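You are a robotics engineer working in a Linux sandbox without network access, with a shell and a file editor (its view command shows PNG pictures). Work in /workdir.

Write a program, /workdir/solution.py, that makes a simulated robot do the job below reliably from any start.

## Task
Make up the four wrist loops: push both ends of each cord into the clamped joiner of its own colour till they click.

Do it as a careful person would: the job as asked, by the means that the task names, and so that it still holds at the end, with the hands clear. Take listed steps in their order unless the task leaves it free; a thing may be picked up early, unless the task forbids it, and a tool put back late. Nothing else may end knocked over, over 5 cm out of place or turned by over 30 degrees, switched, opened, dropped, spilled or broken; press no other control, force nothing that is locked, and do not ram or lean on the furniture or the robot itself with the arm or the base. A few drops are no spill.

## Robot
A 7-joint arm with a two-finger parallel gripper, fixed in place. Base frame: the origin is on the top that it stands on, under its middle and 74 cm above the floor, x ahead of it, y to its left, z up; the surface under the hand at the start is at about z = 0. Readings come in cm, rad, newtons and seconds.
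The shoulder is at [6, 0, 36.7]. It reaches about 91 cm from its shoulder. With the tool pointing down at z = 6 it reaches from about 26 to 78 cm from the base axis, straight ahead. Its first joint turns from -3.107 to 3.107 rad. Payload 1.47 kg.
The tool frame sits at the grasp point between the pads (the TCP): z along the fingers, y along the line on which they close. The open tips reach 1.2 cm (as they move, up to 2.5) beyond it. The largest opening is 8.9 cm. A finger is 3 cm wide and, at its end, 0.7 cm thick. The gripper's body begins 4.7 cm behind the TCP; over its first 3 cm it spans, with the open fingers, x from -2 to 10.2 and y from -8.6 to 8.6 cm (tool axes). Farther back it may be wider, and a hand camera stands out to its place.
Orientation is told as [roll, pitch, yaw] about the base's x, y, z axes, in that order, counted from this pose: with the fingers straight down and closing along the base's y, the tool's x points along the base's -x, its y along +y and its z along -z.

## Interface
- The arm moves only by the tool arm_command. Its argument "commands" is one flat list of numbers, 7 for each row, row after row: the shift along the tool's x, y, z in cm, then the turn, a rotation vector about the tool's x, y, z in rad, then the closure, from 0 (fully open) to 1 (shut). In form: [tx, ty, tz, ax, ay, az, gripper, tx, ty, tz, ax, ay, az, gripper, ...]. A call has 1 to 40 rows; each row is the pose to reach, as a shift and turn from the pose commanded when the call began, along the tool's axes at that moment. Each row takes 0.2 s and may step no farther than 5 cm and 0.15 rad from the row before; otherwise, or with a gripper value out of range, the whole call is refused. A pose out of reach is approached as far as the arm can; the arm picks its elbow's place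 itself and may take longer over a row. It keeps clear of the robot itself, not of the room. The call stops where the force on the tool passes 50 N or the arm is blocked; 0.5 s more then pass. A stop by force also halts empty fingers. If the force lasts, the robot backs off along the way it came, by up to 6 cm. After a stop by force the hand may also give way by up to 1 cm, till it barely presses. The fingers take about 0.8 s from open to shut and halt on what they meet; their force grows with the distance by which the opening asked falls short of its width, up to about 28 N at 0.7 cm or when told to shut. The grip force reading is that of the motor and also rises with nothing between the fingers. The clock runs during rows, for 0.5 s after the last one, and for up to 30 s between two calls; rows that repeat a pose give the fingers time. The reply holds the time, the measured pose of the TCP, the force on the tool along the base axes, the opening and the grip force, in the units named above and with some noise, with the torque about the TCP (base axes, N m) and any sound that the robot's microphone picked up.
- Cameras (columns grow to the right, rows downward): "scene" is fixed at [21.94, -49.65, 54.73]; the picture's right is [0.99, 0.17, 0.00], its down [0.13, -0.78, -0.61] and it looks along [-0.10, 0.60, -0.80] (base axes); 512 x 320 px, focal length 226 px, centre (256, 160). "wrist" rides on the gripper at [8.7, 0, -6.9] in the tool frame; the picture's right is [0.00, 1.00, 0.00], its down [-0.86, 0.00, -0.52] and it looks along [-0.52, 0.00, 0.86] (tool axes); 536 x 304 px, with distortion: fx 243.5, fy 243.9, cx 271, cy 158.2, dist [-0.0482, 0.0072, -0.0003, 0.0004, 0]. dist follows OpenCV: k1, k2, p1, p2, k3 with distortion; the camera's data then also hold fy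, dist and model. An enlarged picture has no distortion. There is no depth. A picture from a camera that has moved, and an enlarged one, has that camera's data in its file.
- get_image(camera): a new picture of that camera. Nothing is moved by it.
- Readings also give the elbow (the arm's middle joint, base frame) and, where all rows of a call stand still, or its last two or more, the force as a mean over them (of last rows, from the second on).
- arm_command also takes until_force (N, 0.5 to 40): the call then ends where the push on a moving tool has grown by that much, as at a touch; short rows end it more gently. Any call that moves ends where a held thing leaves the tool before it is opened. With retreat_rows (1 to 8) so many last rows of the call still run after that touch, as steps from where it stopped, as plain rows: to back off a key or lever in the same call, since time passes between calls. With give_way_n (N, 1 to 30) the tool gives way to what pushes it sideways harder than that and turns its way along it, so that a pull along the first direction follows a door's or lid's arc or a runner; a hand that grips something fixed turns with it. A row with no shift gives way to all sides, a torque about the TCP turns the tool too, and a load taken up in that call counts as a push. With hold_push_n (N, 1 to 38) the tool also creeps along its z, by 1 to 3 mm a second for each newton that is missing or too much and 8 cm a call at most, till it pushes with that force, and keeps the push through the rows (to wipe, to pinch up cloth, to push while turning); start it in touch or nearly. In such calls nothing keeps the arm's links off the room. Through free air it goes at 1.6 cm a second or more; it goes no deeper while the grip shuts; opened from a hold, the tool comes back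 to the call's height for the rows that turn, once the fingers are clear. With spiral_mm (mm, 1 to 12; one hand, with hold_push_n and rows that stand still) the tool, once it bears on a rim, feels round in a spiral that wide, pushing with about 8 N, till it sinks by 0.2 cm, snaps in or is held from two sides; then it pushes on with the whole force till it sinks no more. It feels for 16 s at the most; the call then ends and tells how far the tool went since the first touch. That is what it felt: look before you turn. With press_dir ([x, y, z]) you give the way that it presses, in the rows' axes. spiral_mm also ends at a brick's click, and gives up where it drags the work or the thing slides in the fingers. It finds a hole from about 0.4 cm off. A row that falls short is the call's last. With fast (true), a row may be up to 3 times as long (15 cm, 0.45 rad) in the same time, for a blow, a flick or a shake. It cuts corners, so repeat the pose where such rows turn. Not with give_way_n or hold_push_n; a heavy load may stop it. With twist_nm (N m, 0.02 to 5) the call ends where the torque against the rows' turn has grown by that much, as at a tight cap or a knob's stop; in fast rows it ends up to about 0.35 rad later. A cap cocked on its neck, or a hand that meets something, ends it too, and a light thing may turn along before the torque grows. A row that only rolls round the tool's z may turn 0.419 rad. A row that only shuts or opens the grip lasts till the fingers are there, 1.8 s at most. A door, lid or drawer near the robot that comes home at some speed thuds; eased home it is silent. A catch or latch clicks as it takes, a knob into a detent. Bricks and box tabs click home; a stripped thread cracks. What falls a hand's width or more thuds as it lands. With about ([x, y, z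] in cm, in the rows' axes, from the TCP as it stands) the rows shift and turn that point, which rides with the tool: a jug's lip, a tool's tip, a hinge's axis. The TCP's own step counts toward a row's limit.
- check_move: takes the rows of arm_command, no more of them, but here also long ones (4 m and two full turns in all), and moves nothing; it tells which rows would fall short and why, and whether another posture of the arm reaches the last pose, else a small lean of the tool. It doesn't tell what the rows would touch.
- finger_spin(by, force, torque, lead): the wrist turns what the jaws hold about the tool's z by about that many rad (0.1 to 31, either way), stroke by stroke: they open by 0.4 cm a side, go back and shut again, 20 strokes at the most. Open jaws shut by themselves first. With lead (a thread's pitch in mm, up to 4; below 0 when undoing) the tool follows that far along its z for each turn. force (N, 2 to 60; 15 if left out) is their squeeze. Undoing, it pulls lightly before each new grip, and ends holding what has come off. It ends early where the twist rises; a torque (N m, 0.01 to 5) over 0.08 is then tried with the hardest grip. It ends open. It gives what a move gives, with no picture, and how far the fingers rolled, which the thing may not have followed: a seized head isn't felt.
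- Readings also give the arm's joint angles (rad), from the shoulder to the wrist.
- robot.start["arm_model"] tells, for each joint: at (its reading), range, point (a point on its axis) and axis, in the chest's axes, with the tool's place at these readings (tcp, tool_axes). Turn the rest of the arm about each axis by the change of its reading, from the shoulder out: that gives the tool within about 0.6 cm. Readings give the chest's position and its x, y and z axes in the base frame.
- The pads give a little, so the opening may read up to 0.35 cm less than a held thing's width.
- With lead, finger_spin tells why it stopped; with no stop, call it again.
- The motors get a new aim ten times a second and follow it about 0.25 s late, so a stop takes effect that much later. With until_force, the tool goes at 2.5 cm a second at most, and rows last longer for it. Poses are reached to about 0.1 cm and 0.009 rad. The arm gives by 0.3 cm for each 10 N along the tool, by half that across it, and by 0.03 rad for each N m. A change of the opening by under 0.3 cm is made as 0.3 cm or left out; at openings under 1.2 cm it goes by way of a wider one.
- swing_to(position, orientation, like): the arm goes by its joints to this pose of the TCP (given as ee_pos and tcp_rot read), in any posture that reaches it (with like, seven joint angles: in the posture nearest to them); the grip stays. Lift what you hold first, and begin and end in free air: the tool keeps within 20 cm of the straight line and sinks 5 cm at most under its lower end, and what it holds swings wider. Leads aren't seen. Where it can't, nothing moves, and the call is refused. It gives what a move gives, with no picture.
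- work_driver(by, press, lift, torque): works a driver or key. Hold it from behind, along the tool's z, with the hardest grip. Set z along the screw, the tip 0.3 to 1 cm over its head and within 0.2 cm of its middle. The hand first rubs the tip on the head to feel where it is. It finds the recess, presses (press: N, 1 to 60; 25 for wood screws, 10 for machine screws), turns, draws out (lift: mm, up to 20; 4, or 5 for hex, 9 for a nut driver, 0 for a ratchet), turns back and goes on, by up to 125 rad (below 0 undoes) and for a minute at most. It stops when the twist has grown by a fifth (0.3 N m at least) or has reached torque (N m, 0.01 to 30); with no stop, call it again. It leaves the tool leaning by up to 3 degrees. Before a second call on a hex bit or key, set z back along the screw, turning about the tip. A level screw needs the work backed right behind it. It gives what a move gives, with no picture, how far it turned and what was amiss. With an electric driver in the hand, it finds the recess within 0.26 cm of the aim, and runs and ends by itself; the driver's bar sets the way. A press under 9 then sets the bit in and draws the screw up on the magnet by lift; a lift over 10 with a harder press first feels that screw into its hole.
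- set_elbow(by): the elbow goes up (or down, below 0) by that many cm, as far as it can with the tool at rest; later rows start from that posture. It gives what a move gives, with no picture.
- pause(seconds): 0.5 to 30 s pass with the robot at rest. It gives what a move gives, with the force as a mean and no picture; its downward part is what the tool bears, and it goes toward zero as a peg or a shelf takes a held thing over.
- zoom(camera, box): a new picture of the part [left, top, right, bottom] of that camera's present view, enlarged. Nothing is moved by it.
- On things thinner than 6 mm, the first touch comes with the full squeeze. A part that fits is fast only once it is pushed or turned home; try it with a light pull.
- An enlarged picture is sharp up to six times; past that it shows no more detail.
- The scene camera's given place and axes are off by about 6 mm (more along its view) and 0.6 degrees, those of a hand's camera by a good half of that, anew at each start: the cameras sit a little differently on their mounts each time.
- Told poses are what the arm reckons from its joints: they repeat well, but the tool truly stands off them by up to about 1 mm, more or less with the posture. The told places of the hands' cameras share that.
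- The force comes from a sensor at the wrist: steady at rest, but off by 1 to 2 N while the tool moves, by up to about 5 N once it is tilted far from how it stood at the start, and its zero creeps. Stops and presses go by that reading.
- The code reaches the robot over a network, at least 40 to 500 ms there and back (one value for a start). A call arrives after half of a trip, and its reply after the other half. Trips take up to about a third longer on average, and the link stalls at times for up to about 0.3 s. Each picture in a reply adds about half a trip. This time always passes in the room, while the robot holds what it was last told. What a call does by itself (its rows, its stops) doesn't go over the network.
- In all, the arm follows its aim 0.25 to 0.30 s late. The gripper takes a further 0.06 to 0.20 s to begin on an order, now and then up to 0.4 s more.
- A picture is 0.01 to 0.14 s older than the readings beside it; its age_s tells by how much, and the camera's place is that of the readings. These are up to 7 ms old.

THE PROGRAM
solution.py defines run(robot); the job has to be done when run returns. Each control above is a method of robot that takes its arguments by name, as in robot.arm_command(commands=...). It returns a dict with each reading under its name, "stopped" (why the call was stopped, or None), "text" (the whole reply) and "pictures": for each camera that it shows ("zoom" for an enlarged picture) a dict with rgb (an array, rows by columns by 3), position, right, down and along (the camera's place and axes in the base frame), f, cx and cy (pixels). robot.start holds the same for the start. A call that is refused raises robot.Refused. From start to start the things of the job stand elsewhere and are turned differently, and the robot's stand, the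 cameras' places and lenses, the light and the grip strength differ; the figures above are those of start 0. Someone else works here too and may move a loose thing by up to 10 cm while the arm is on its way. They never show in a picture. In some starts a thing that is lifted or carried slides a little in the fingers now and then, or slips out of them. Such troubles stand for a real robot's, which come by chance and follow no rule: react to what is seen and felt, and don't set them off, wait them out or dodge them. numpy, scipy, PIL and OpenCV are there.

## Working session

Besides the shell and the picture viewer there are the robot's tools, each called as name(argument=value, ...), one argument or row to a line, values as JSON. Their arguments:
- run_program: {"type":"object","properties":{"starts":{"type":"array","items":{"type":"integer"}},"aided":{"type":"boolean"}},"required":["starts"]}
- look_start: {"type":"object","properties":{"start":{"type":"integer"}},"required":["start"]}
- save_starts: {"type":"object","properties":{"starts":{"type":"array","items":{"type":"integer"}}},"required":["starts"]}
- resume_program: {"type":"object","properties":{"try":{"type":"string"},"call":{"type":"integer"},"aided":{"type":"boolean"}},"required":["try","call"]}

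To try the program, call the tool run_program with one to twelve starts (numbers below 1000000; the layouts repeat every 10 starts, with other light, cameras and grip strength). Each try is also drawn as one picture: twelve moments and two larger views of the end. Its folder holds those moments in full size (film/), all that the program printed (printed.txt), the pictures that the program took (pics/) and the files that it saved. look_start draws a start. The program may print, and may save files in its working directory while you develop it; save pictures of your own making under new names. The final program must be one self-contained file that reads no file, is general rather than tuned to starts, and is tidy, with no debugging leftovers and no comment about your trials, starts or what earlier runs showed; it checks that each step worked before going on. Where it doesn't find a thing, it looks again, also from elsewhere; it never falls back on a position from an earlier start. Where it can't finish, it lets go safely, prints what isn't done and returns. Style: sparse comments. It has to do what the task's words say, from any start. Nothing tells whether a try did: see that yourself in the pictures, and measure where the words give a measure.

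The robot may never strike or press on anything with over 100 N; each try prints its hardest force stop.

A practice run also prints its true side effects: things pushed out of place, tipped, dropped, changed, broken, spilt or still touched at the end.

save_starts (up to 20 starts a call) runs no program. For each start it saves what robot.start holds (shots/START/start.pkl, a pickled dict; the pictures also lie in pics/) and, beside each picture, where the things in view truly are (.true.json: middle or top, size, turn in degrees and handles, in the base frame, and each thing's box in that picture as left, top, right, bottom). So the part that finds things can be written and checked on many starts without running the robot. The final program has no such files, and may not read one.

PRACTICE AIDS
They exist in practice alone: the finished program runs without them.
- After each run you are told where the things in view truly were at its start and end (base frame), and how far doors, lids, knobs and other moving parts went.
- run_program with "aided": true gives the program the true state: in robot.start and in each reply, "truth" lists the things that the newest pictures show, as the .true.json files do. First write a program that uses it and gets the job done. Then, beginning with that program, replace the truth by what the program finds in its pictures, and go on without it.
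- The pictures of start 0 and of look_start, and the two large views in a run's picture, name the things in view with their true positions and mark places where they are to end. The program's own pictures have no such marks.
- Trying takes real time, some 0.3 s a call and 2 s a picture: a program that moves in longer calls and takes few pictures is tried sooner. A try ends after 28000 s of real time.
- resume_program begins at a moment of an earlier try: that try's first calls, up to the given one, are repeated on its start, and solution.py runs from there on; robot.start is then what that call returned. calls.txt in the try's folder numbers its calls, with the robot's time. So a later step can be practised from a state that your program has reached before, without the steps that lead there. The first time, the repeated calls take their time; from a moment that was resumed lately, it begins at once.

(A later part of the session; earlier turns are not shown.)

View /workdir/pics/m.png

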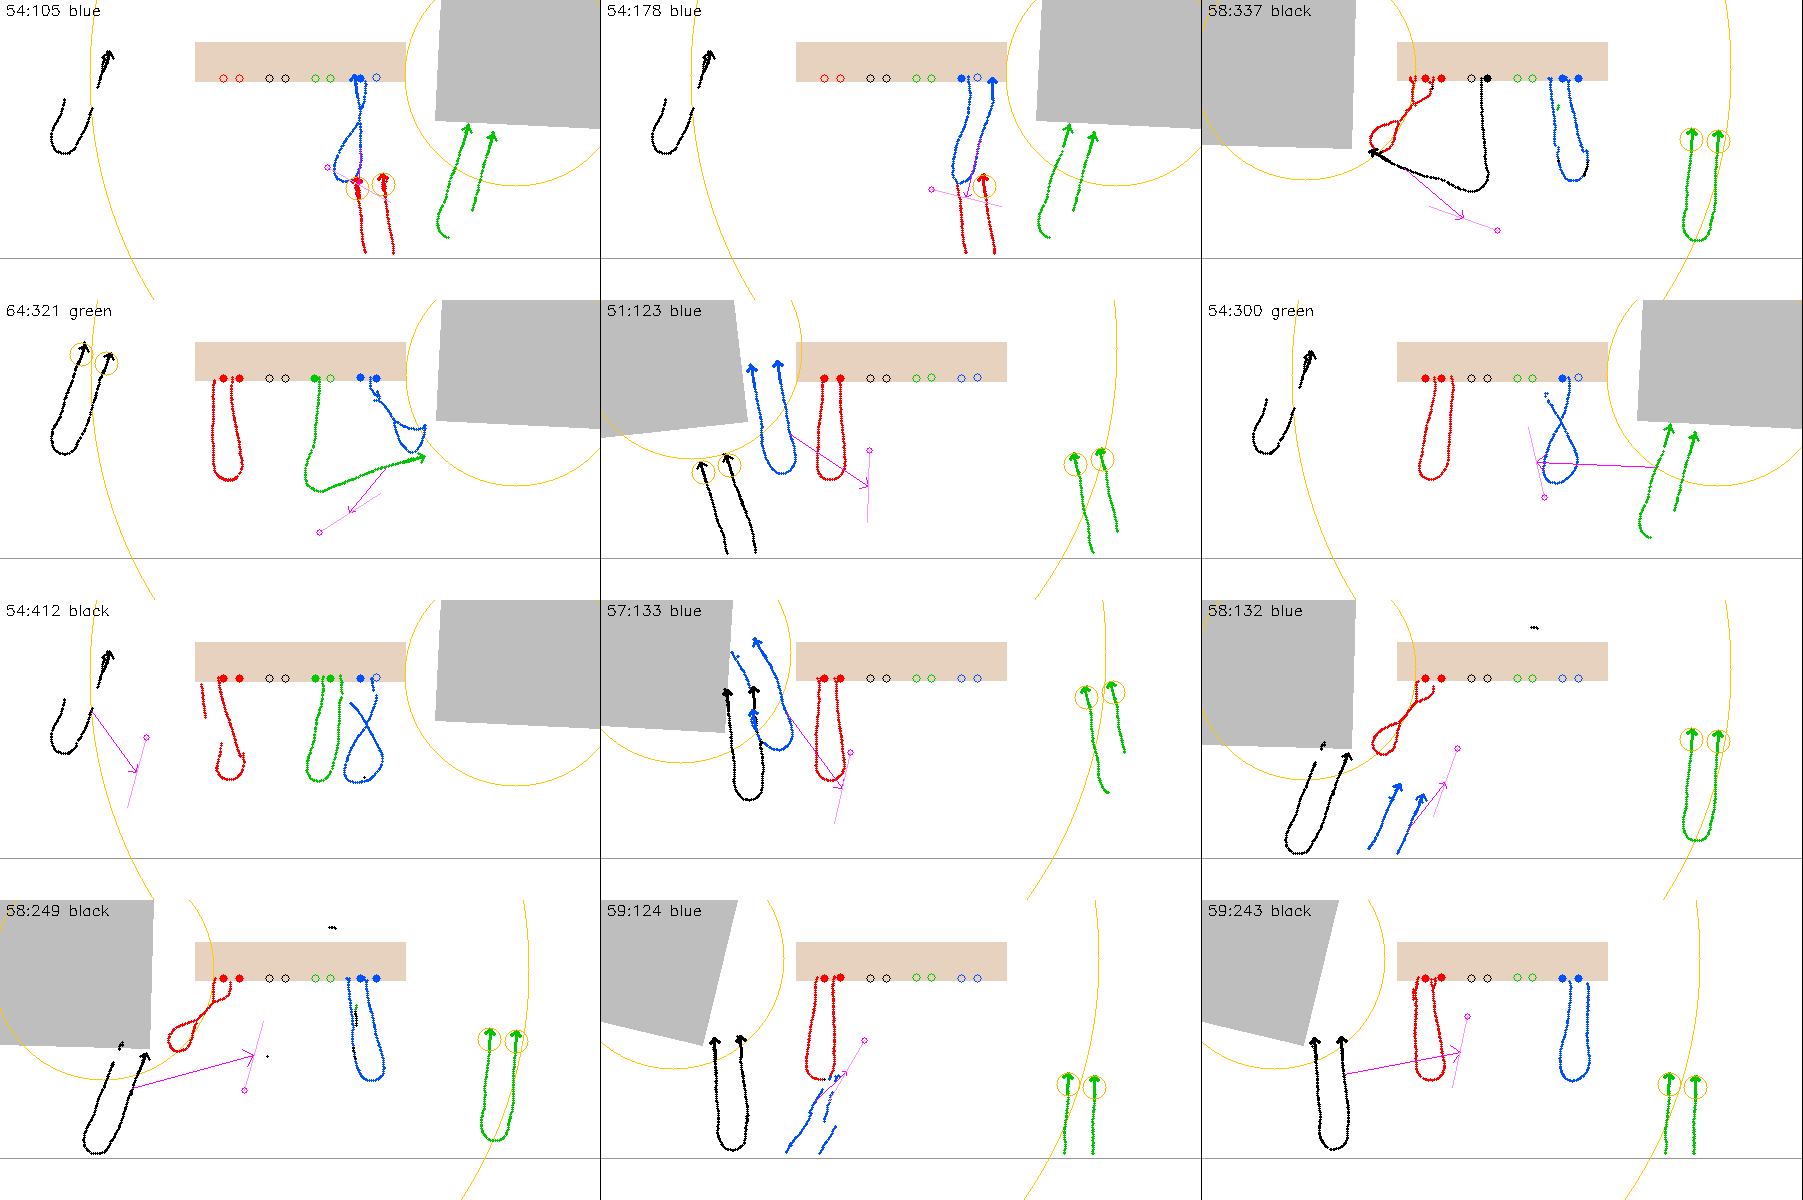

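```bash
cd /workdir && ls && cat build.sh && wc -l parts/*.py && cat parts/x_faults.py
```

```text
build.sh
dev.py
ed.py
elb.py
ev.py
exp_head.py
foot.py
foot2.py
gp.py
held.pkl
hp.py
hp2.py
hp3.py
hp4.py
hp5.py
ik.py
ik2.py
lab.py
lab2.py
lab3.py
lab4.py
lay.py
lib.py
mkres.py
mont.py
mv.py
ortho_dev.py
parts
parts_021
parts_023
parts_026
parts_029
parts_old
pics
plan.py
plan2.py
push.py
r_look.py
r_pitch.py
raw.py
replay.py
res.sh
runs
shots
sights.py
solution.py
start0
steps.py
stuck.py
stuck2.py
sv.py
t_cal.py
t_col.py
t_map.py
t_prof.py
t_rail.py
t_show.py
t_sight.py
t_tmp.py
tb.py
th.py
tm.py
unk.py
cd /workdir; cat parts/[a-e]_*.py $1 parts/z_debug.py > solution.py; python3 -c "import ast;ast.parse(open('solution.py').read())"
  284 parts/a_head.py
   64 parts/b_rail.py
  204 parts/c_cords.py
  269 parts/d_arm.py
  568 parts/e_job.py
   57 parts/x_collect.py
   16 parts/x_far.py
   42 parts/x_faults.py
   37 parts/x_faults_old.py
   81 parts/z_debug.py
 1622 total


# dev only: fault injection
_count = {'press': 0, 'carry': 0, 'home': 0}
_press0, _carry0, _home0, _grip0 = Job.press, Job.carry, Job.push_home, Job.grip_plug
_R = []
def _dice(job):
    if not _R: _R.append(np.random.default_rng(int(abs(sum(job.robot.start['ee_pos'])) * 100) + SALT))
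    return _R[0].uniform()
SALT = 0
def _press(self, hole, tip, axes, from_behind=False):
    _count['press'] += 1
    if not from_behind and _dice(self) < 0.08:
        print('INJECT half press')
        arm = self.arm
        arm.straight(arm.position + self.rail.inward * 0.75, step=0.1, rest=2, loaded=True)
        print('force', arm.force, arm.sounds[-1:])
        depth = (arm.true_position + arm.true_axes @ tip - hole) @ self.rail.inward
        arm.straight(arm.true_position, arm.true_axes, rest=1, loaded=True)
        return False, depth
    return _press0(self, hole, tip, axes, from_behind)
Job.press = _press
def _carry(self, colour, side, middle):
    _count['carry'] += 1
    if _dice(self) < 0.22:
        print('INJECT drop')
        arm = self.arm; travel = arm.glide
        def t(*way, **k):
            poses = arm.route(way); arm.send(poses[:max(1, int(len(poses) * _dice(self)))])
            arm.open_to(1.6); arm.open_to(0)
            return travel(*way, **k)
        arm.glide = t
        try: return _carry0(self, colour, side, middle)
        finally: del arm.glide
    return _carry0(self, colour, side, middle)
Job.carry = _carry
def _home(self, hole, tip, lean):
    _count['home'] += 1
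    if _dice(self) < 0.1:
        print('INJECT drop at hole'); self.line_up(hole - 0.3 * self.rail.inward, tip, self.push_axes(hole, lean)); self.arm.open_to(1.6); self.arm.straight(self.arm.position, rest=3); self.arm.open_to(0); return False
    return _home0(self, hole, tip, lean)
Job.push_home = _home
```

```bash
cd /workdir && cat parts/a_head.py parts/b_rail.py
```

```text
"""Makes up four wrist loops: both ends of each cord go into the joiner of its colour.

Lengths are in cm, angles in rad, and all places are in the robot's base frame.
"""
import copy
import itertools

import cv2
import numpy as np
from scipy import ndimage
from scipy.optimize import least_squares
from scipy.spatial import cKDTree
from scipy.spatial.transform import Rotation

COLOURS = ("red", "black", "green", "blue")
UP = np.array([0.0, 0.0, 1.0])
TOOL_DOWN = np.diag([-1.0, 1.0, -1.0])

SHOULDER = np.array([6.0, 0.0, 0.0])
STAND = np.array([[-13.5, -13.0], [14.0, 21.0]])
SHOULDER_HEIGHT = 36.7
UPPER_ARM, FOREARM = 29.8, 35.1
ELBOW_BACK = 6.0
LEAST_SPAN, MOST_SPAN = 15.8, 64.0
LEAST_TWIST, MOST_TWIST = 0.25, 2 * np.pi - 0.25
FULL_OPENING = 8.88
FINGER_TIP = 2.52
FINGER_HALF_WIDTH = 1.5
FINGER_THICKNESS = 0.7
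# The outline of the gripper's body with its camera, and the wrist, in the tool's axes.
HAND = np.array([[x, side * y, -6] for x, y in ((-3, 3), (-2, 7.5), (2, 7.5), (6, 5), (11, 2)) for side in (-1, 1)]
                + [[0, 0, 0], [0, 0, -24.7]])
DRAG_HEIGHT = 7.0
TRAVEL_HEIGHT = 9.5
HOVER_HEIGHT = 12.0

TABLE_DEPTH = 30.0
JOINER_PITCH = 7.6
HOLE_PITCH = 2.6
HOLE_HEIGHT = 3.0
RIM_RADIUS = 0.36

PLUG_RADIUS = 0.5
PLUG_TIP = 1.75
PIN_LENGTH = 1.1
ENTERED = 0.2
CORD_LENGTH = 34.0
CORD_RADIUS = 0.17
POINTS_PER_CORD = 130
GRIP_BACK, GRIP_DEPTH = 1.1, 2.2
SIGHT_RANGE = 48.0
MOST_SETBACKS = 16
MOST_STEPS = 60
# A plug's radius along its axis, from the cord behind it to the pin's tip.
STATIONS = np.arange(-3.8, PLUG_TIP + 0.01, 0.075)
RADII = np.interp(STATIONS, [-1.76, -1.74, -1.15, 0.64, 0.66, 1.4, 1.75], [0.17, 0.31, 0.5, 0.5, 0.26, 0.28, 0.1])
# Spots (ahead, aside, weight) that a plug covers (+) or leaves bare (-).
PROBES = np.array([(a, b, 1) for a in (-1.1, -0.55, 0, 0.5) for b in (-0.3, 0.3)]
                  + [(a, 0, 2) for a in (-3.0, -2.5, -2.0, 1.0, 1.4)]
                  + [(a, b, -1) for a in (-2.4, -1.0, 0.2, 1.5) for b in (-0.9, 0.9)]
                  + [(a, b, -1) for a in (2.3, 2.8) for b in (-0.3, 0, 0.3)]).T


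def heading(angle):
    return np.stack([np.cos(angle), np.sin(angle), np.zeros(np.shape(angle))], -1)


def wrap(angle):
    return (angle + np.pi) % (2 * np.pi) - np.pi


def polar(point):
    x, y = point[..., 0] - SHOULDER[0], point[..., 1] - SHOULDER[1]
    return np.hypot(x, y), np.arctan2(y, x)


def twist_at(point, yaw):
    """A yaw counted from the radial direction; the wrist's range is nearly 0 to 2 pi of it."""
    return (yaw - polar(point)[1]) % (2 * np.pi)


def apart(points, others):
    return np.linalg.norm(points[..., :2] - others[..., :2], axis=-1)


def gaps(points, others):
    """Level distance from each point to the nearest of the others."""
    return cKDTree(others[:, :2]).query(points[:, :2])[0]


def excess(value, low, high=np.inf):
    return abs(value - np.clip(value, low, high))


def stand_distance(points):
    """Level distance from the plate that carries the robot."""
    outside = np.maximum(STAND[0] - points[..., :2], points[..., :2] - STAND[1])
    return np.linalg.norm(np.maximum(outside, 0), axis=-1)


def turn(vector):
    return Rotation.from_rotvec(vector).as_matrix()


def tool_axes(yaw, lean=0.0):
    """Fingers down, the camera looking along yaw; a positive lean raises its view."""
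    return turn(UP * yaw) @ turn([0.0, -lean, 0.0]) @ TOOL_DOWN


def ramp(value, low, high):
    return np.clip((value - low) / (high - low), 0.0, 1.0)


def blur(image, sigma):
    return cv2.GaussianBlur(image, (0, 0), sigma)


def sample(image, pixels):
    pixels = np.asarray(pixels, float)
    return ndimage.map_coordinates(image, [pixels[..., 1], pixels[..., 0]], order=1, mode="nearest")


class View:
    """A picture with its camera. mount corrects the camera's place (3) and turn (3) in its own axes."""

    def __init__(self, picture, mount=np.zeros(6)):
        self.rgb = np.asarray(picture["rgb"], np.float32)[..., :3]
        self.told_position = np.array(picture["position"], float)
        axes = np.array([picture[k] for k in ("right", "down", "along")], float).T
        self.told_axes = Rotation.from_matrix(axes).as_matrix()
        self.focal = np.array([picture["f"], picture.get("fy", picture["f"])], float)
        self.centre = np.array([picture["cx"], picture["cy"]], float)
        self.dist = np.array(picture.get("dist", np.zeros(5)), float)
        self.hidden = np.zeros(self.rgb.shape[:2], np.uint8)
        self.set_mount(mount)

    def set_mount(self, mount):
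        self.position = self.told_position + self.told_axes @ mount[:3]
        self.axes = self.told_axes @ turn(mount[3:])

    def project(self, points):
        local = (np.asarray(points, float) - self.position) @ self.axes
        depth = np.maximum(local[..., 2], 1e-3)
        x, y = local[..., 0] / depth, local[..., 1] / depth
        r2 = np.minimum(x * x + y * y, 3.0)
        k1, k2, p1, p2, k3 = self.dist
        scale = 1 + r2 * (k1 + r2 * (k2 + r2 * k3))
        bent = np.stack([x * scale + 2 * p1 * x * y + p2 * (r2 + 2 * x * x),
                         y * scale + 2 * p2 * x * y + p1 * (r2 + 2 * y * y)], -1)
        return np.where(local[..., 2:] > 1.0, bent * self.focal + self.centre, -1e3)

    def holds(self, pixels, margin=0):
        size = np.array(self.rgb.shape[1::-1]) - 1
        return np.all((pixels >= margin) & (pixels <= size - margin), -1)

    def warp(self, points):
        """The picture at a grid of points, and which of them it covers."""
        pixels = self.project(points).astype(np.float32)
        patch = cv2.remap(self.rgb, pixels, None, cv2.INTER_LINEAR, borderMode=cv2.BORDER_REPLICATE)
        return patch, self.holds(pixels)

    def shows(self, points):
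        """Which points lie in the picture, hidden neither by the fingers nor by the robot's stand."""
        pixels = self.project(points)
        column, row = np.moveaxis(np.clip(pixels, 0, np.array(self.rgb.shape[1::-1]) - 1).astype(int), -1, 0)
        shown = self.holds(pixels, 1) & (self.hidden[row, column] == 0)
        for z in (6.5, 10.5):
            share = (z - points[..., 2:]) / (self.position[2] - points[..., 2:])
            shown &= stand_distance(points + share * (self.position - points)) > 0.7
        return shown


class Grid:
    """A level square raster round a point."""

    def __init__(self, centre, half, step):
        self.step = step
        self.origin = np.asarray(centre, float)[:2] - half
        self.size = int(2 * half / step) + 1

    def points(self, z):
        x, y = np.meshgrid(*(o + self.step * np.arange(self.size) for o in self.origin))
        return np.stack([x, y, np.full_like(x, z)], -1)

    def pixels(self, points):
        return (np.asarray(points)[..., :2] - self.origin) / self.step

    def place(self, row, column, z=0.0):
        return np.array([*(self.origin + self.step * np.array([column, row])), z])


def log_colours(rgb):
    logs = np.log(rgb + 8.0)
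    return logs[..., 0] - logs[..., 1], logs[..., 2] - logs[..., 1], logs[..., 1]


def is_wood(rgb):
    warm, cool, _ = log_colours(rgb)
    shiny = (cool < -0.25) & (warm < -0.4 * cool)
    return ((cool < -0.55) | shiny) & (warm > -0.05) & (warm < 0.45) & (rgb[..., 1] > 35)


def wood_colour(rgb):
    wood = is_wood(rgb)
    return np.median(rgb[wood], 0) if wood.sum() > 200 else np.float32([220, 185, 70])


def colour_maps(rgb, wood):
    """How much each pixel looks like each colour (0 to 1), judged against the table's wood."""
    warm, cool, light = log_colours(rgb)
    wood_warm, _, wood_light = log_colours(wood)
    warm, light = warm - wood_warm, light - wood_light
    bluish = ramp(cool, -0.15, 0.1)
    return {"red": ramp(warm, 0.15, 0.6) * ramp(cool, -0.9, -0.6),
            "green": ramp(-warm, 0.12, 0.55) * (1 - bluish),
            "blue": ramp(-warm, 0.25, 0.55) * bluish,
            "black": ramp(-light, 0.3, 1.0) * ramp(cool, -0.7, -0.25) * ramp(-abs(warm + 0.12), -0.5, -0.3)}


class Rail:
    """The clamp: the middle of its row of holes, and the heading in which ends go in."""

    def __init__(self, x, y, yaw, z=HOLE_HEIGHT):
        self.middle = np.array([x, y, z])
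        self.yaw = yaw
        self.inward = heading(yaw)
        self.along = heading(yaw - np.pi / 2)

    def joiner(self, colour):
        return self.middle + self.along * JOINER_PITCH * (COLOURS.index(colour) - 1.5)

    def hole(self, colour, side):
        return self.joiner(colour) + self.along * side * HOLE_PITCH / 2

    def holes(self):
        return np.array([self.hole(colour, side) for colour in COLOURS for side in (-1, 1)])

    def place(self, along, out, z=0.0):
        return (self.middle + self.along * along - self.inward * out) * [1, 1, 0] + UP * z

    def local(self, points):
        """Distance along the rail, and out in front of it."""
        offset = np.asarray(points)[..., :2] - self.middle[:2]
        return offset @ self.along[:2], -offset @ self.inward[:2]

    def distance(self, points):
        """Level distance from the clamp."""
        along, out = self.local(points)
        return np.hypot(np.maximum(abs(along) - 17.5, 0), np.maximum(abs(out + 2.7) - 3.2, 0))

    def covers(self, points):
        """Which points lie under the clamp's board, which the joiners overhang."""
        return (self.distance(points) < 0.1) & (self.local(points)[1] < -0.9)


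def find_rail(view):
    """The rail's rough pose from its row of coloured joiners, and how well it fits (0 to 1)."""
    grid = Grid([0, 0], 85, 0.4)
    patch, seen = view.warp(grid.points(3.5))
    wood = wood_colour(patch[seen]) if seen.any() else wood_colour(view.rgb)
    maps = {k: blur(m * seen, 1.5) for k, m in colour_maps(patch, wood).items()}
    warm, cool, _ = log_colours(patch)
    maps["black"] = blur(ramp(cool, -0.45, -0.15) * ramp(-patch[..., 0] / wood[0], -0.9, -0.5) * seen, 1.5)
    brown = blur(ramp(warm - cool, 0.2, 0.45) * seen, 1.5)
    table = blur(np.float32(is_wood(patch) & seen), 3)
    rows, columns = np.nonzero(maps["green"] > 0.25)
    if not len(rows):
        return None, 0.0
    seeds = np.stack([columns, rows], -1)
    best = (None, 0.0)
    for yaw in np.radians(np.arange(0, 360, 2)):
        inward, along = heading(yaw)[:2], heading(yaw - np.pi / 2)[:2]

        def at(image, slot, back=0.0):
            return sample(image, seeds + (along * (slot - 2) * JOINER_PITCH + inward * back) / grid.step)

        fit = np.prod([at(maps[colour], slot) for slot, colour in enumerate(COLOURS)], 0) ** 0.25
        fit *= np.mean([at(brown, slot) for slot in (-0.55, 0.5, 1.5, 2.5, 3.55)], 0)
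        fit *= np.mean([at(table, slot, -7) for slot in range(4)], 0)
        k = np.argmax(fit)
        if fit[k] > best[1]:
            middle = grid.place(rows[k], columns[k])[:2] - along * JOINER_PITCH / 2 - inward * 1.2
            best = (Rail(*middle, yaw), fit[k])
    return best


def peak(score):
    """Sub-pixel row and column of a map's highest point."""
    where = np.unravel_index(np.argmax(score), score.shape)
    fine = np.array(where, float)
    for axis in range(2):
        line = score[:, where[1]] if axis == 0 else score[where[0]]
        k = where[axis]
        if 0 < k < len(line) - 1:
            fine[axis] += 0.5 * (line[k - 1] - line[k + 1]) / min(line[k - 1] - 2 * line[k] + line[k + 1], -1e-9)
    return fine


def rim_scores(view, rail, centre, half_width, half_height, step=0.025):
    """How well a hole's pale rim fits at each point of the joiners' face round centre."""
    reach = int(0.52 / step)
    across = step * np.arange(-int(half_width / step) - reach, int(half_width / step) + reach + 1)
    height = step * np.arange(-int(half_height / step) - reach, int(half_height / step) + reach + 1)
    points = centre + across[None, :, None] * rail.along + height[:, None, None] * UP
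    patch, seen = view.warp(points)
    radius = step * np.hypot(*np.mgrid[-reach:reach + 1, -reach:reach + 1])
    template = np.exp(-0.5 * ((radius - RIM_RADIUS) / 0.05) ** 2).astype(np.float32)
    score = cv2.matchTemplate(patch.min(2), template, cv2.TM_CCOEFF_NORMED)
    whole = ndimage.minimum_filter(seen, 2 * reach + 1)[reach:-reach, reach:-reach]
    return score * whole, points[reach:-reach, reach:-reach]


def point_at(points, fine):
    return np.array([ndimage.map_coordinates(points[..., k], fine[:, None], order=1)[0] for k in range(3)])


def find_holes(view, rail, colour, slack):
    """Pixels of a joiner's two holes, by side; empty where they don't show clearly."""
    step = 0.025
    score, points = rim_scores(view, rail, rail.joiner(colour), HOLE_PITCH / 2 + slack, slack, step)
    gap = round(HOLE_PITCH / step)
    loose = ndimage.maximum_filter(score, 9)
    pair = np.minimum(loose[:, :-gap], loose[:, gap:])
    row, column = np.unravel_index(np.argmax(pair), pair.shape)
    if pair[row, column] < 0.35:
        return {}
    found = {}
    for side, middle in ((-1, column), (1, column + gap)):
        window = np.s_[max(row - 8, 0):row + 9, max(middle - 8, 0):middle + 9]
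        found[side] = view.project(point_at(points[window], peak(score[window])))
    return found


def adjust(sightings, rail):
    """The rail's pose and the hand camera's mount that best explain all hole sightings."""
    def misses(unknown):
        trial = Rail(*unknown[:4])
        for view in {s[0] for s in sightings}:
            view.set_mount(unknown[4:])
        errors = [(view.project(trial.hole(colour, side)) - pixel) / view.focal[0]
                  * np.linalg.norm(trial.joiner(colour) - view.told_position)
                  for view, colour, side, pixel in sightings]
        priors = (unknown[3:] - start[3:]) / [0.1, 0.4, 0.4, 0.4, 0.006, 0.006, 0.006]
        return np.concatenate([np.ravel(errors) / 0.03, priors])

    start = np.array([*rail.middle[:2], rail.yaw, HOLE_HEIGHT, *np.zeros(6)])
    best = least_squares(misses, start, loss="soft_l1", x_scale="jac").x
    return Rail(*best[:4]), best[4:], 0.03 * np.mean(abs(misses(best)[:-7]))
```

```bash
cd /workdir && cat parts/c_cords.py
```

```text
def disc(radius):
    size = 2 * int(radius) + 1
    return cv2.getStructuringElement(cv2.MORPH_ELLIPSE, (size, size))


def weighted_blur(image, weight, sigma):
    return blur(image * weight[..., None], sigma) / (blur(weight, sigma)[..., None] + 1e-9)


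def colour_index(shade, ground):
    """Which colour a pixel has, from its shade: its channels as shares of the ground's round it."""
    shares = np.log(shade + 1e-3)
    red, green, blue = np.moveaxis(shares + np.log(ground + 4), -1, 0)
    return np.select([shares[..., 1] - shares[..., 0] < -0.25,
                      green - red > 0.22 + 0.38 * (blue - red),
                      blue - green + 0.5 * shares[..., 1] > -0.3], [0, 2, 3], 1)


def tint(shade):
    """How far (0 to 1) each pixel's hue differs from the ground's; shadows have none."""
    red, green, blue = np.moveaxis(np.log(shade), -1, 0)
    return ramp(np.hypot(red - green, blue - green), 0.2, 0.55)


def coverage(shade):
    """How much of each pixel a far cord takes up: it is darker than a shadow, or of another hue."""
    red, green, blue = np.moveaxis(shade, -1, 0)
    darkest = np.minimum(red, green)
    hue = (np.maximum(blue, red) - darkest) / (darkest + 0.45)
    return np.maximum(np.minimum(ramp(darkest, 0.92, 0.55), ramp(hue, 0.1, 0.5)), ramp(darkest, 0.7, 0.4))


def bare_wood(patch, step):
    green = blur(patch[..., 1], 0.05 / step)
    wood = is_wood(patch) & (green > 0.75 * cv2.morphologyEx(green, cv2.MORPH_CLOSE, disc(0.42 / step)))
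    return np.uint8(wood)


class Plug:
    """A cord's end: its middle, and the heading in which its pin points."""

    def __init__(self, x, y, yaw):
        self.middle = np.array([x, y, PLUG_RADIUS])
        self.yaw = yaw

    def local(self, points):
        offset = np.asarray(points)[..., :2] - self.middle[:2]
        return offset @ heading(self.yaw)[:2], offset @ heading(self.yaw + np.pi / 2)[:2]

    def place(self, ahead, aside):
        forward, left = heading(self.yaw), heading(self.yaw + np.pi / 2)
        return self.middle + np.multiply.outer(ahead, forward) + np.multiply.outer(aside, left)


def in_line(points, point, reach, width):
    ahead, aside = Plug(*point[:3]).local(points)
    return (abs(ahead) < reach) & (abs(aside) < width)


def tip_rise(pitch):
    """How much higher the tip is when a plug lies on the table with this pitch."""
    return np.interp(pitch, [-0.35, 0.0, 0.5], [-0.4, 0.0, 1.43])


def silhouette(points, eye, middle, forward, up, pitch, softness):
    """How far (0 to 1) the sight lines from eye through points meet a plug, pitched as if on the table."""
    axis = forward * np.cos(pitch) + up * np.sin(pitch)
    rays = points - eye
    rays /= np.linalg.norm(rays, axis=-1, keepdims=True)
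    slant = rays @ axis
    offset = eye - middle - PLUG_TIP * (forward - axis) - tip_rise(pitch) * up
    nearest = offset - rays * ((rays @ offset - slant * (axis @ offset)) / (1 - slant ** 2))[..., None]
    ahead = nearest @ axis
    aside = np.linalg.norm(nearest - ahead[..., None] * axis, axis=-1)
    stretch = np.sqrt(1 - slant ** 2) / np.maximum(abs(slant), 0.3)
    outside = np.hypot((ahead[..., None] - STATIONS) * stretch[..., None], aside[..., None]) - RADII
    return ramp(-outside.min(-1), -softness, softness)


class Sight:
    """What one picture shows of the table round a point: thin things, cords and plugs by colour."""

    def __init__(self, view, rail, centre, half, step=0.1, height=0.35):
        self.view, self.rail, self.grid, self.height = view, rail, Grid(centre, half, step), height
        points = self.grid.points(height)
        patch, _ = view.warp(points)
        self.seen = view.shows(points) & (np.linalg.norm(points - view.position, axis=-1) < SIGHT_RANGE)
        self.seen &= np.linalg.norm(points[..., :2] - centre[:2], axis=-1) < half - step
        wood = cv2.erode(bare_wood(patch, step) * self.seen, disc(0.15 / step))
        self.table = (cv2.morphologyEx(wood, cv2.MORPH_CLOSE, disc(1.5 / step)) > 0) & self.seen & ~rail.covers(points)
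        ground = weighted_blur(patch, np.float32(wood), 0.5 / step)
        shade = (patch + 4) / (ground + 4)
        self.thing = np.float32((tint if step < 0.1 else coverage)(shade) * self.table)
        crest = self.thing / np.maximum(shade[..., :2].min(-1), 0.25) ** 6
        self.colour = colour_index(weighted_blur(shade, crest, 0.2 / step), ground)

    def at(self, image, points):
        return sample(np.float32(image), self.grid.pixels(points))

    def covers(self, points, margin=0.5):
        inner = cv2.erode(np.uint8(self.seen), disc(margin / self.grid.step), borderValue=0)
        return self.at(inner, points) > 0.5

    def cords(self):
        """Points on the middle lines of cords, as rows of x, y, heading and colour index."""
        step = self.grid.step
        smooth = blur(self.thing, 0.22 / step)
        xx, yy, xy = (cv2.Sobel(smooth, cv2.CV_32F, *order) / (2 * step) ** 2 for order in ((2, 0), (0, 2), (1, 1)))
        pieces, _ = ndimage.label(smooth > 0.2, np.ones((3, 3)))
        sizeable = (np.bincount(pieces.ravel())[pieces] * step ** 2 > 1.2) & (pieces > 0)
        inner = cv2.erode(np.uint8(self.table), disc(0.6 / step)) > 0
        rows, columns = np.nonzero(sizeable & inner & (xx + yy < -1.5))
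        pixels = np.stack([columns, rows], -1)
        across = 0.5 * np.arctan2(-2 * xy, yy - xx)[rows, columns]
        normal = np.stack([np.cos(across), np.sin(across)], -1)
        crest = smooth[rows, columns] >= np.maximum(sample(smooth, pixels + normal), sample(smooth, pixels - normal))
        places = self.grid.origin + step * pixels
        found = np.column_stack([places, across + np.pi / 2, self.colour[rows, columns]])[crest]
        found = found[np.sort(np.unique(np.round(found[:, :2] / 0.3), axis=0, return_index=True)[1])]
        return found[[np.sum(in_line(found, point, 1.0, 0.2)) > 3 for point in found]] if len(found) else found

    def fit_plug(self, guess, own, pitch):
        """The plug pose near guess that matches the own-coloured pixels best, and its misfit."""
        ahead, aside = np.meshgrid(np.arange(-2.3, 2.5, 0.1), np.arange(-1.1, 1.15, 0.1))
        points = guess.place(ahead.ravel(), aside.ravel()) - UP * (PLUG_RADIUS - self.height)
        shown, foreign = self.at(own, points), self.at(self.thing - own, points)
        softness = 0.04 + np.linalg.norm(guess.middle - self.view.position) / self.view.focal[0]

        def misses(pose):
            model = silhouette(points, self.view.position, Plug(*pose).middle, heading(pose[2]), UP, pitch, softness)
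            return model - np.clip(model, shown, shown + 0.75 * foreign)

        best = least_squares(misses, [*guess.middle[:2], guess.yaw], diff_step=1e-4, x_scale=[1, 1, 0.5], max_nfev=12)
        return Plug(*best.x), np.mean(best.fun ** 2)

    def plugs(self, colour, pitch=0.0):
        """The plugs of a colour that show whole, the clearest first."""
        own = self.thing * (self.colour == COLOURS.index(colour))
        bulk = blur(own, 0.4 / self.grid.step)
        rows, columns = np.nonzero((bulk > 0.5) & (bulk == cv2.dilate(bulk, disc(0.6 / self.grid.step))))
        yaws, shifts = (a.ravel() for a in np.meshgrid(np.arange(0, 2 * np.pi, 0.13), np.arange(-0.4, 1.0, 0.2)))
        fits = []
        for row, column in sorted(zip(rows, columns), key=lambda spot: -bulk[spot])[:8]:
            blob = self.grid.place(row, column, PLUG_RADIUS)
            trials = [Plug(*(blob + shift * heading(yaw))[:2], yaw) for yaw, shift in zip(yaws, shifts)]
            score = self.at(own, np.array([trial.place(*PROBES[:2]) for trial in trials])) @ PROBES[2]
            plug, misfit = self.fit_plug(trials[np.argmax(score)], own, pitch)
            ends = self.at(own, plug.place(*np.meshgrid([2.6, 3.0], np.arange(-0.4, 0.41, 0.1)))).max(0).min() < 0.6
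            probes = plug.place(*PROBES[:2])
            shown = np.maximum(self.at(self.table, probes), self.rail.distance(probes) == 0)
            if ends and misfit < 0.06 and shown.mean() > 0.85:
                fits.append((misfit, plug))
        found = []
        for _, plug in sorted(fits, key=lambda fit: fit[0]):
            if all(np.linalg.norm(plug.middle - other.middle) > 0.8 for other in found):
                found.append(plug)
        return found[:2]


def unlike_wood(view, points):
    """How far the hue at a grid of points is from the table's, and how much darker they are."""
    warm, cool, light = log_colours(view.warp(points)[0])
    wood_warm, wood_cool, wood_light = log_colours(wood_colour(view.rgb))
    return np.hypot(warm - wood_warm, cool - wood_cool), wood_light - light


def held_plug(view, middle, axes):
    """The shift (ahead, aside, pitch) of the plug in the fingers from where it should be, and the misfit."""
    axis, aside, up = (axes * [-1, 1, -1]).T
    ahead, across = np.meshgrid(np.arange(-2.2, 2.6, 0.04), np.arange(-0.4, 0.41, 0.04))
    points = middle + ahead[..., None] * axis + across[..., None] * aside
    hue, darkness = unlike_wood(view, points)
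    shown = np.maximum(ramp(hue, 0.2, 0.45), ramp(darkness, 0.8, 1.2)).ravel()

    def misses(change):
        shifted = middle + change[0] * axis + change[1] * aside
        surplus = silhouette(points.reshape(-1, 3), view.position, shifted, axis, up, change[2], 0.05) - shown
        # Other cords may show beyond the plug.
        return np.maximum(surplus, 0.75 * surplus)

    start = min(itertools.product(np.arange(-0.8, 0.81, 0.2), [0.0], (-0.35, -0.15, 0.0, 0.15)),
                key=lambda change: np.sum(misses(change) ** 2))
    best = least_squares(lambda change: misses(change - 1), np.add(start, 1), diff_step=1e-2, max_nfev=15)
    return best.x - 1, np.mean(best.fun ** 2)


def trace(points, place, yaw):
    """Follows a cord's points on from a place, over small gaps; returns rows of x, y, heading and length."""
    path, gap = [], 0
    for length in np.arange(0.5, CORD_LENGTH, 0.5):
        place = place[:2] + 0.5 * heading(yaw)[:2]
        ahead, aside = Plug(*place, yaw).local(points)
        bend = wrap(2 * (points[:, 2] - yaw)) / 2
        near = (abs(ahead) < 0.4) & (abs(aside) < 0.4 + 0.1 * gap) & (abs(bend) < 0.8)
        gap = 0 if near.any() else gap + 1
        if gap > 6:
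            break
        if near.any():
            place = place + np.median(aside[near]) * heading(yaw + np.pi / 2)[:2]
            yaw += np.median(bend[near])
            path.append([*place, yaw, length])
    return np.reshape(path, (-1, 4))
```

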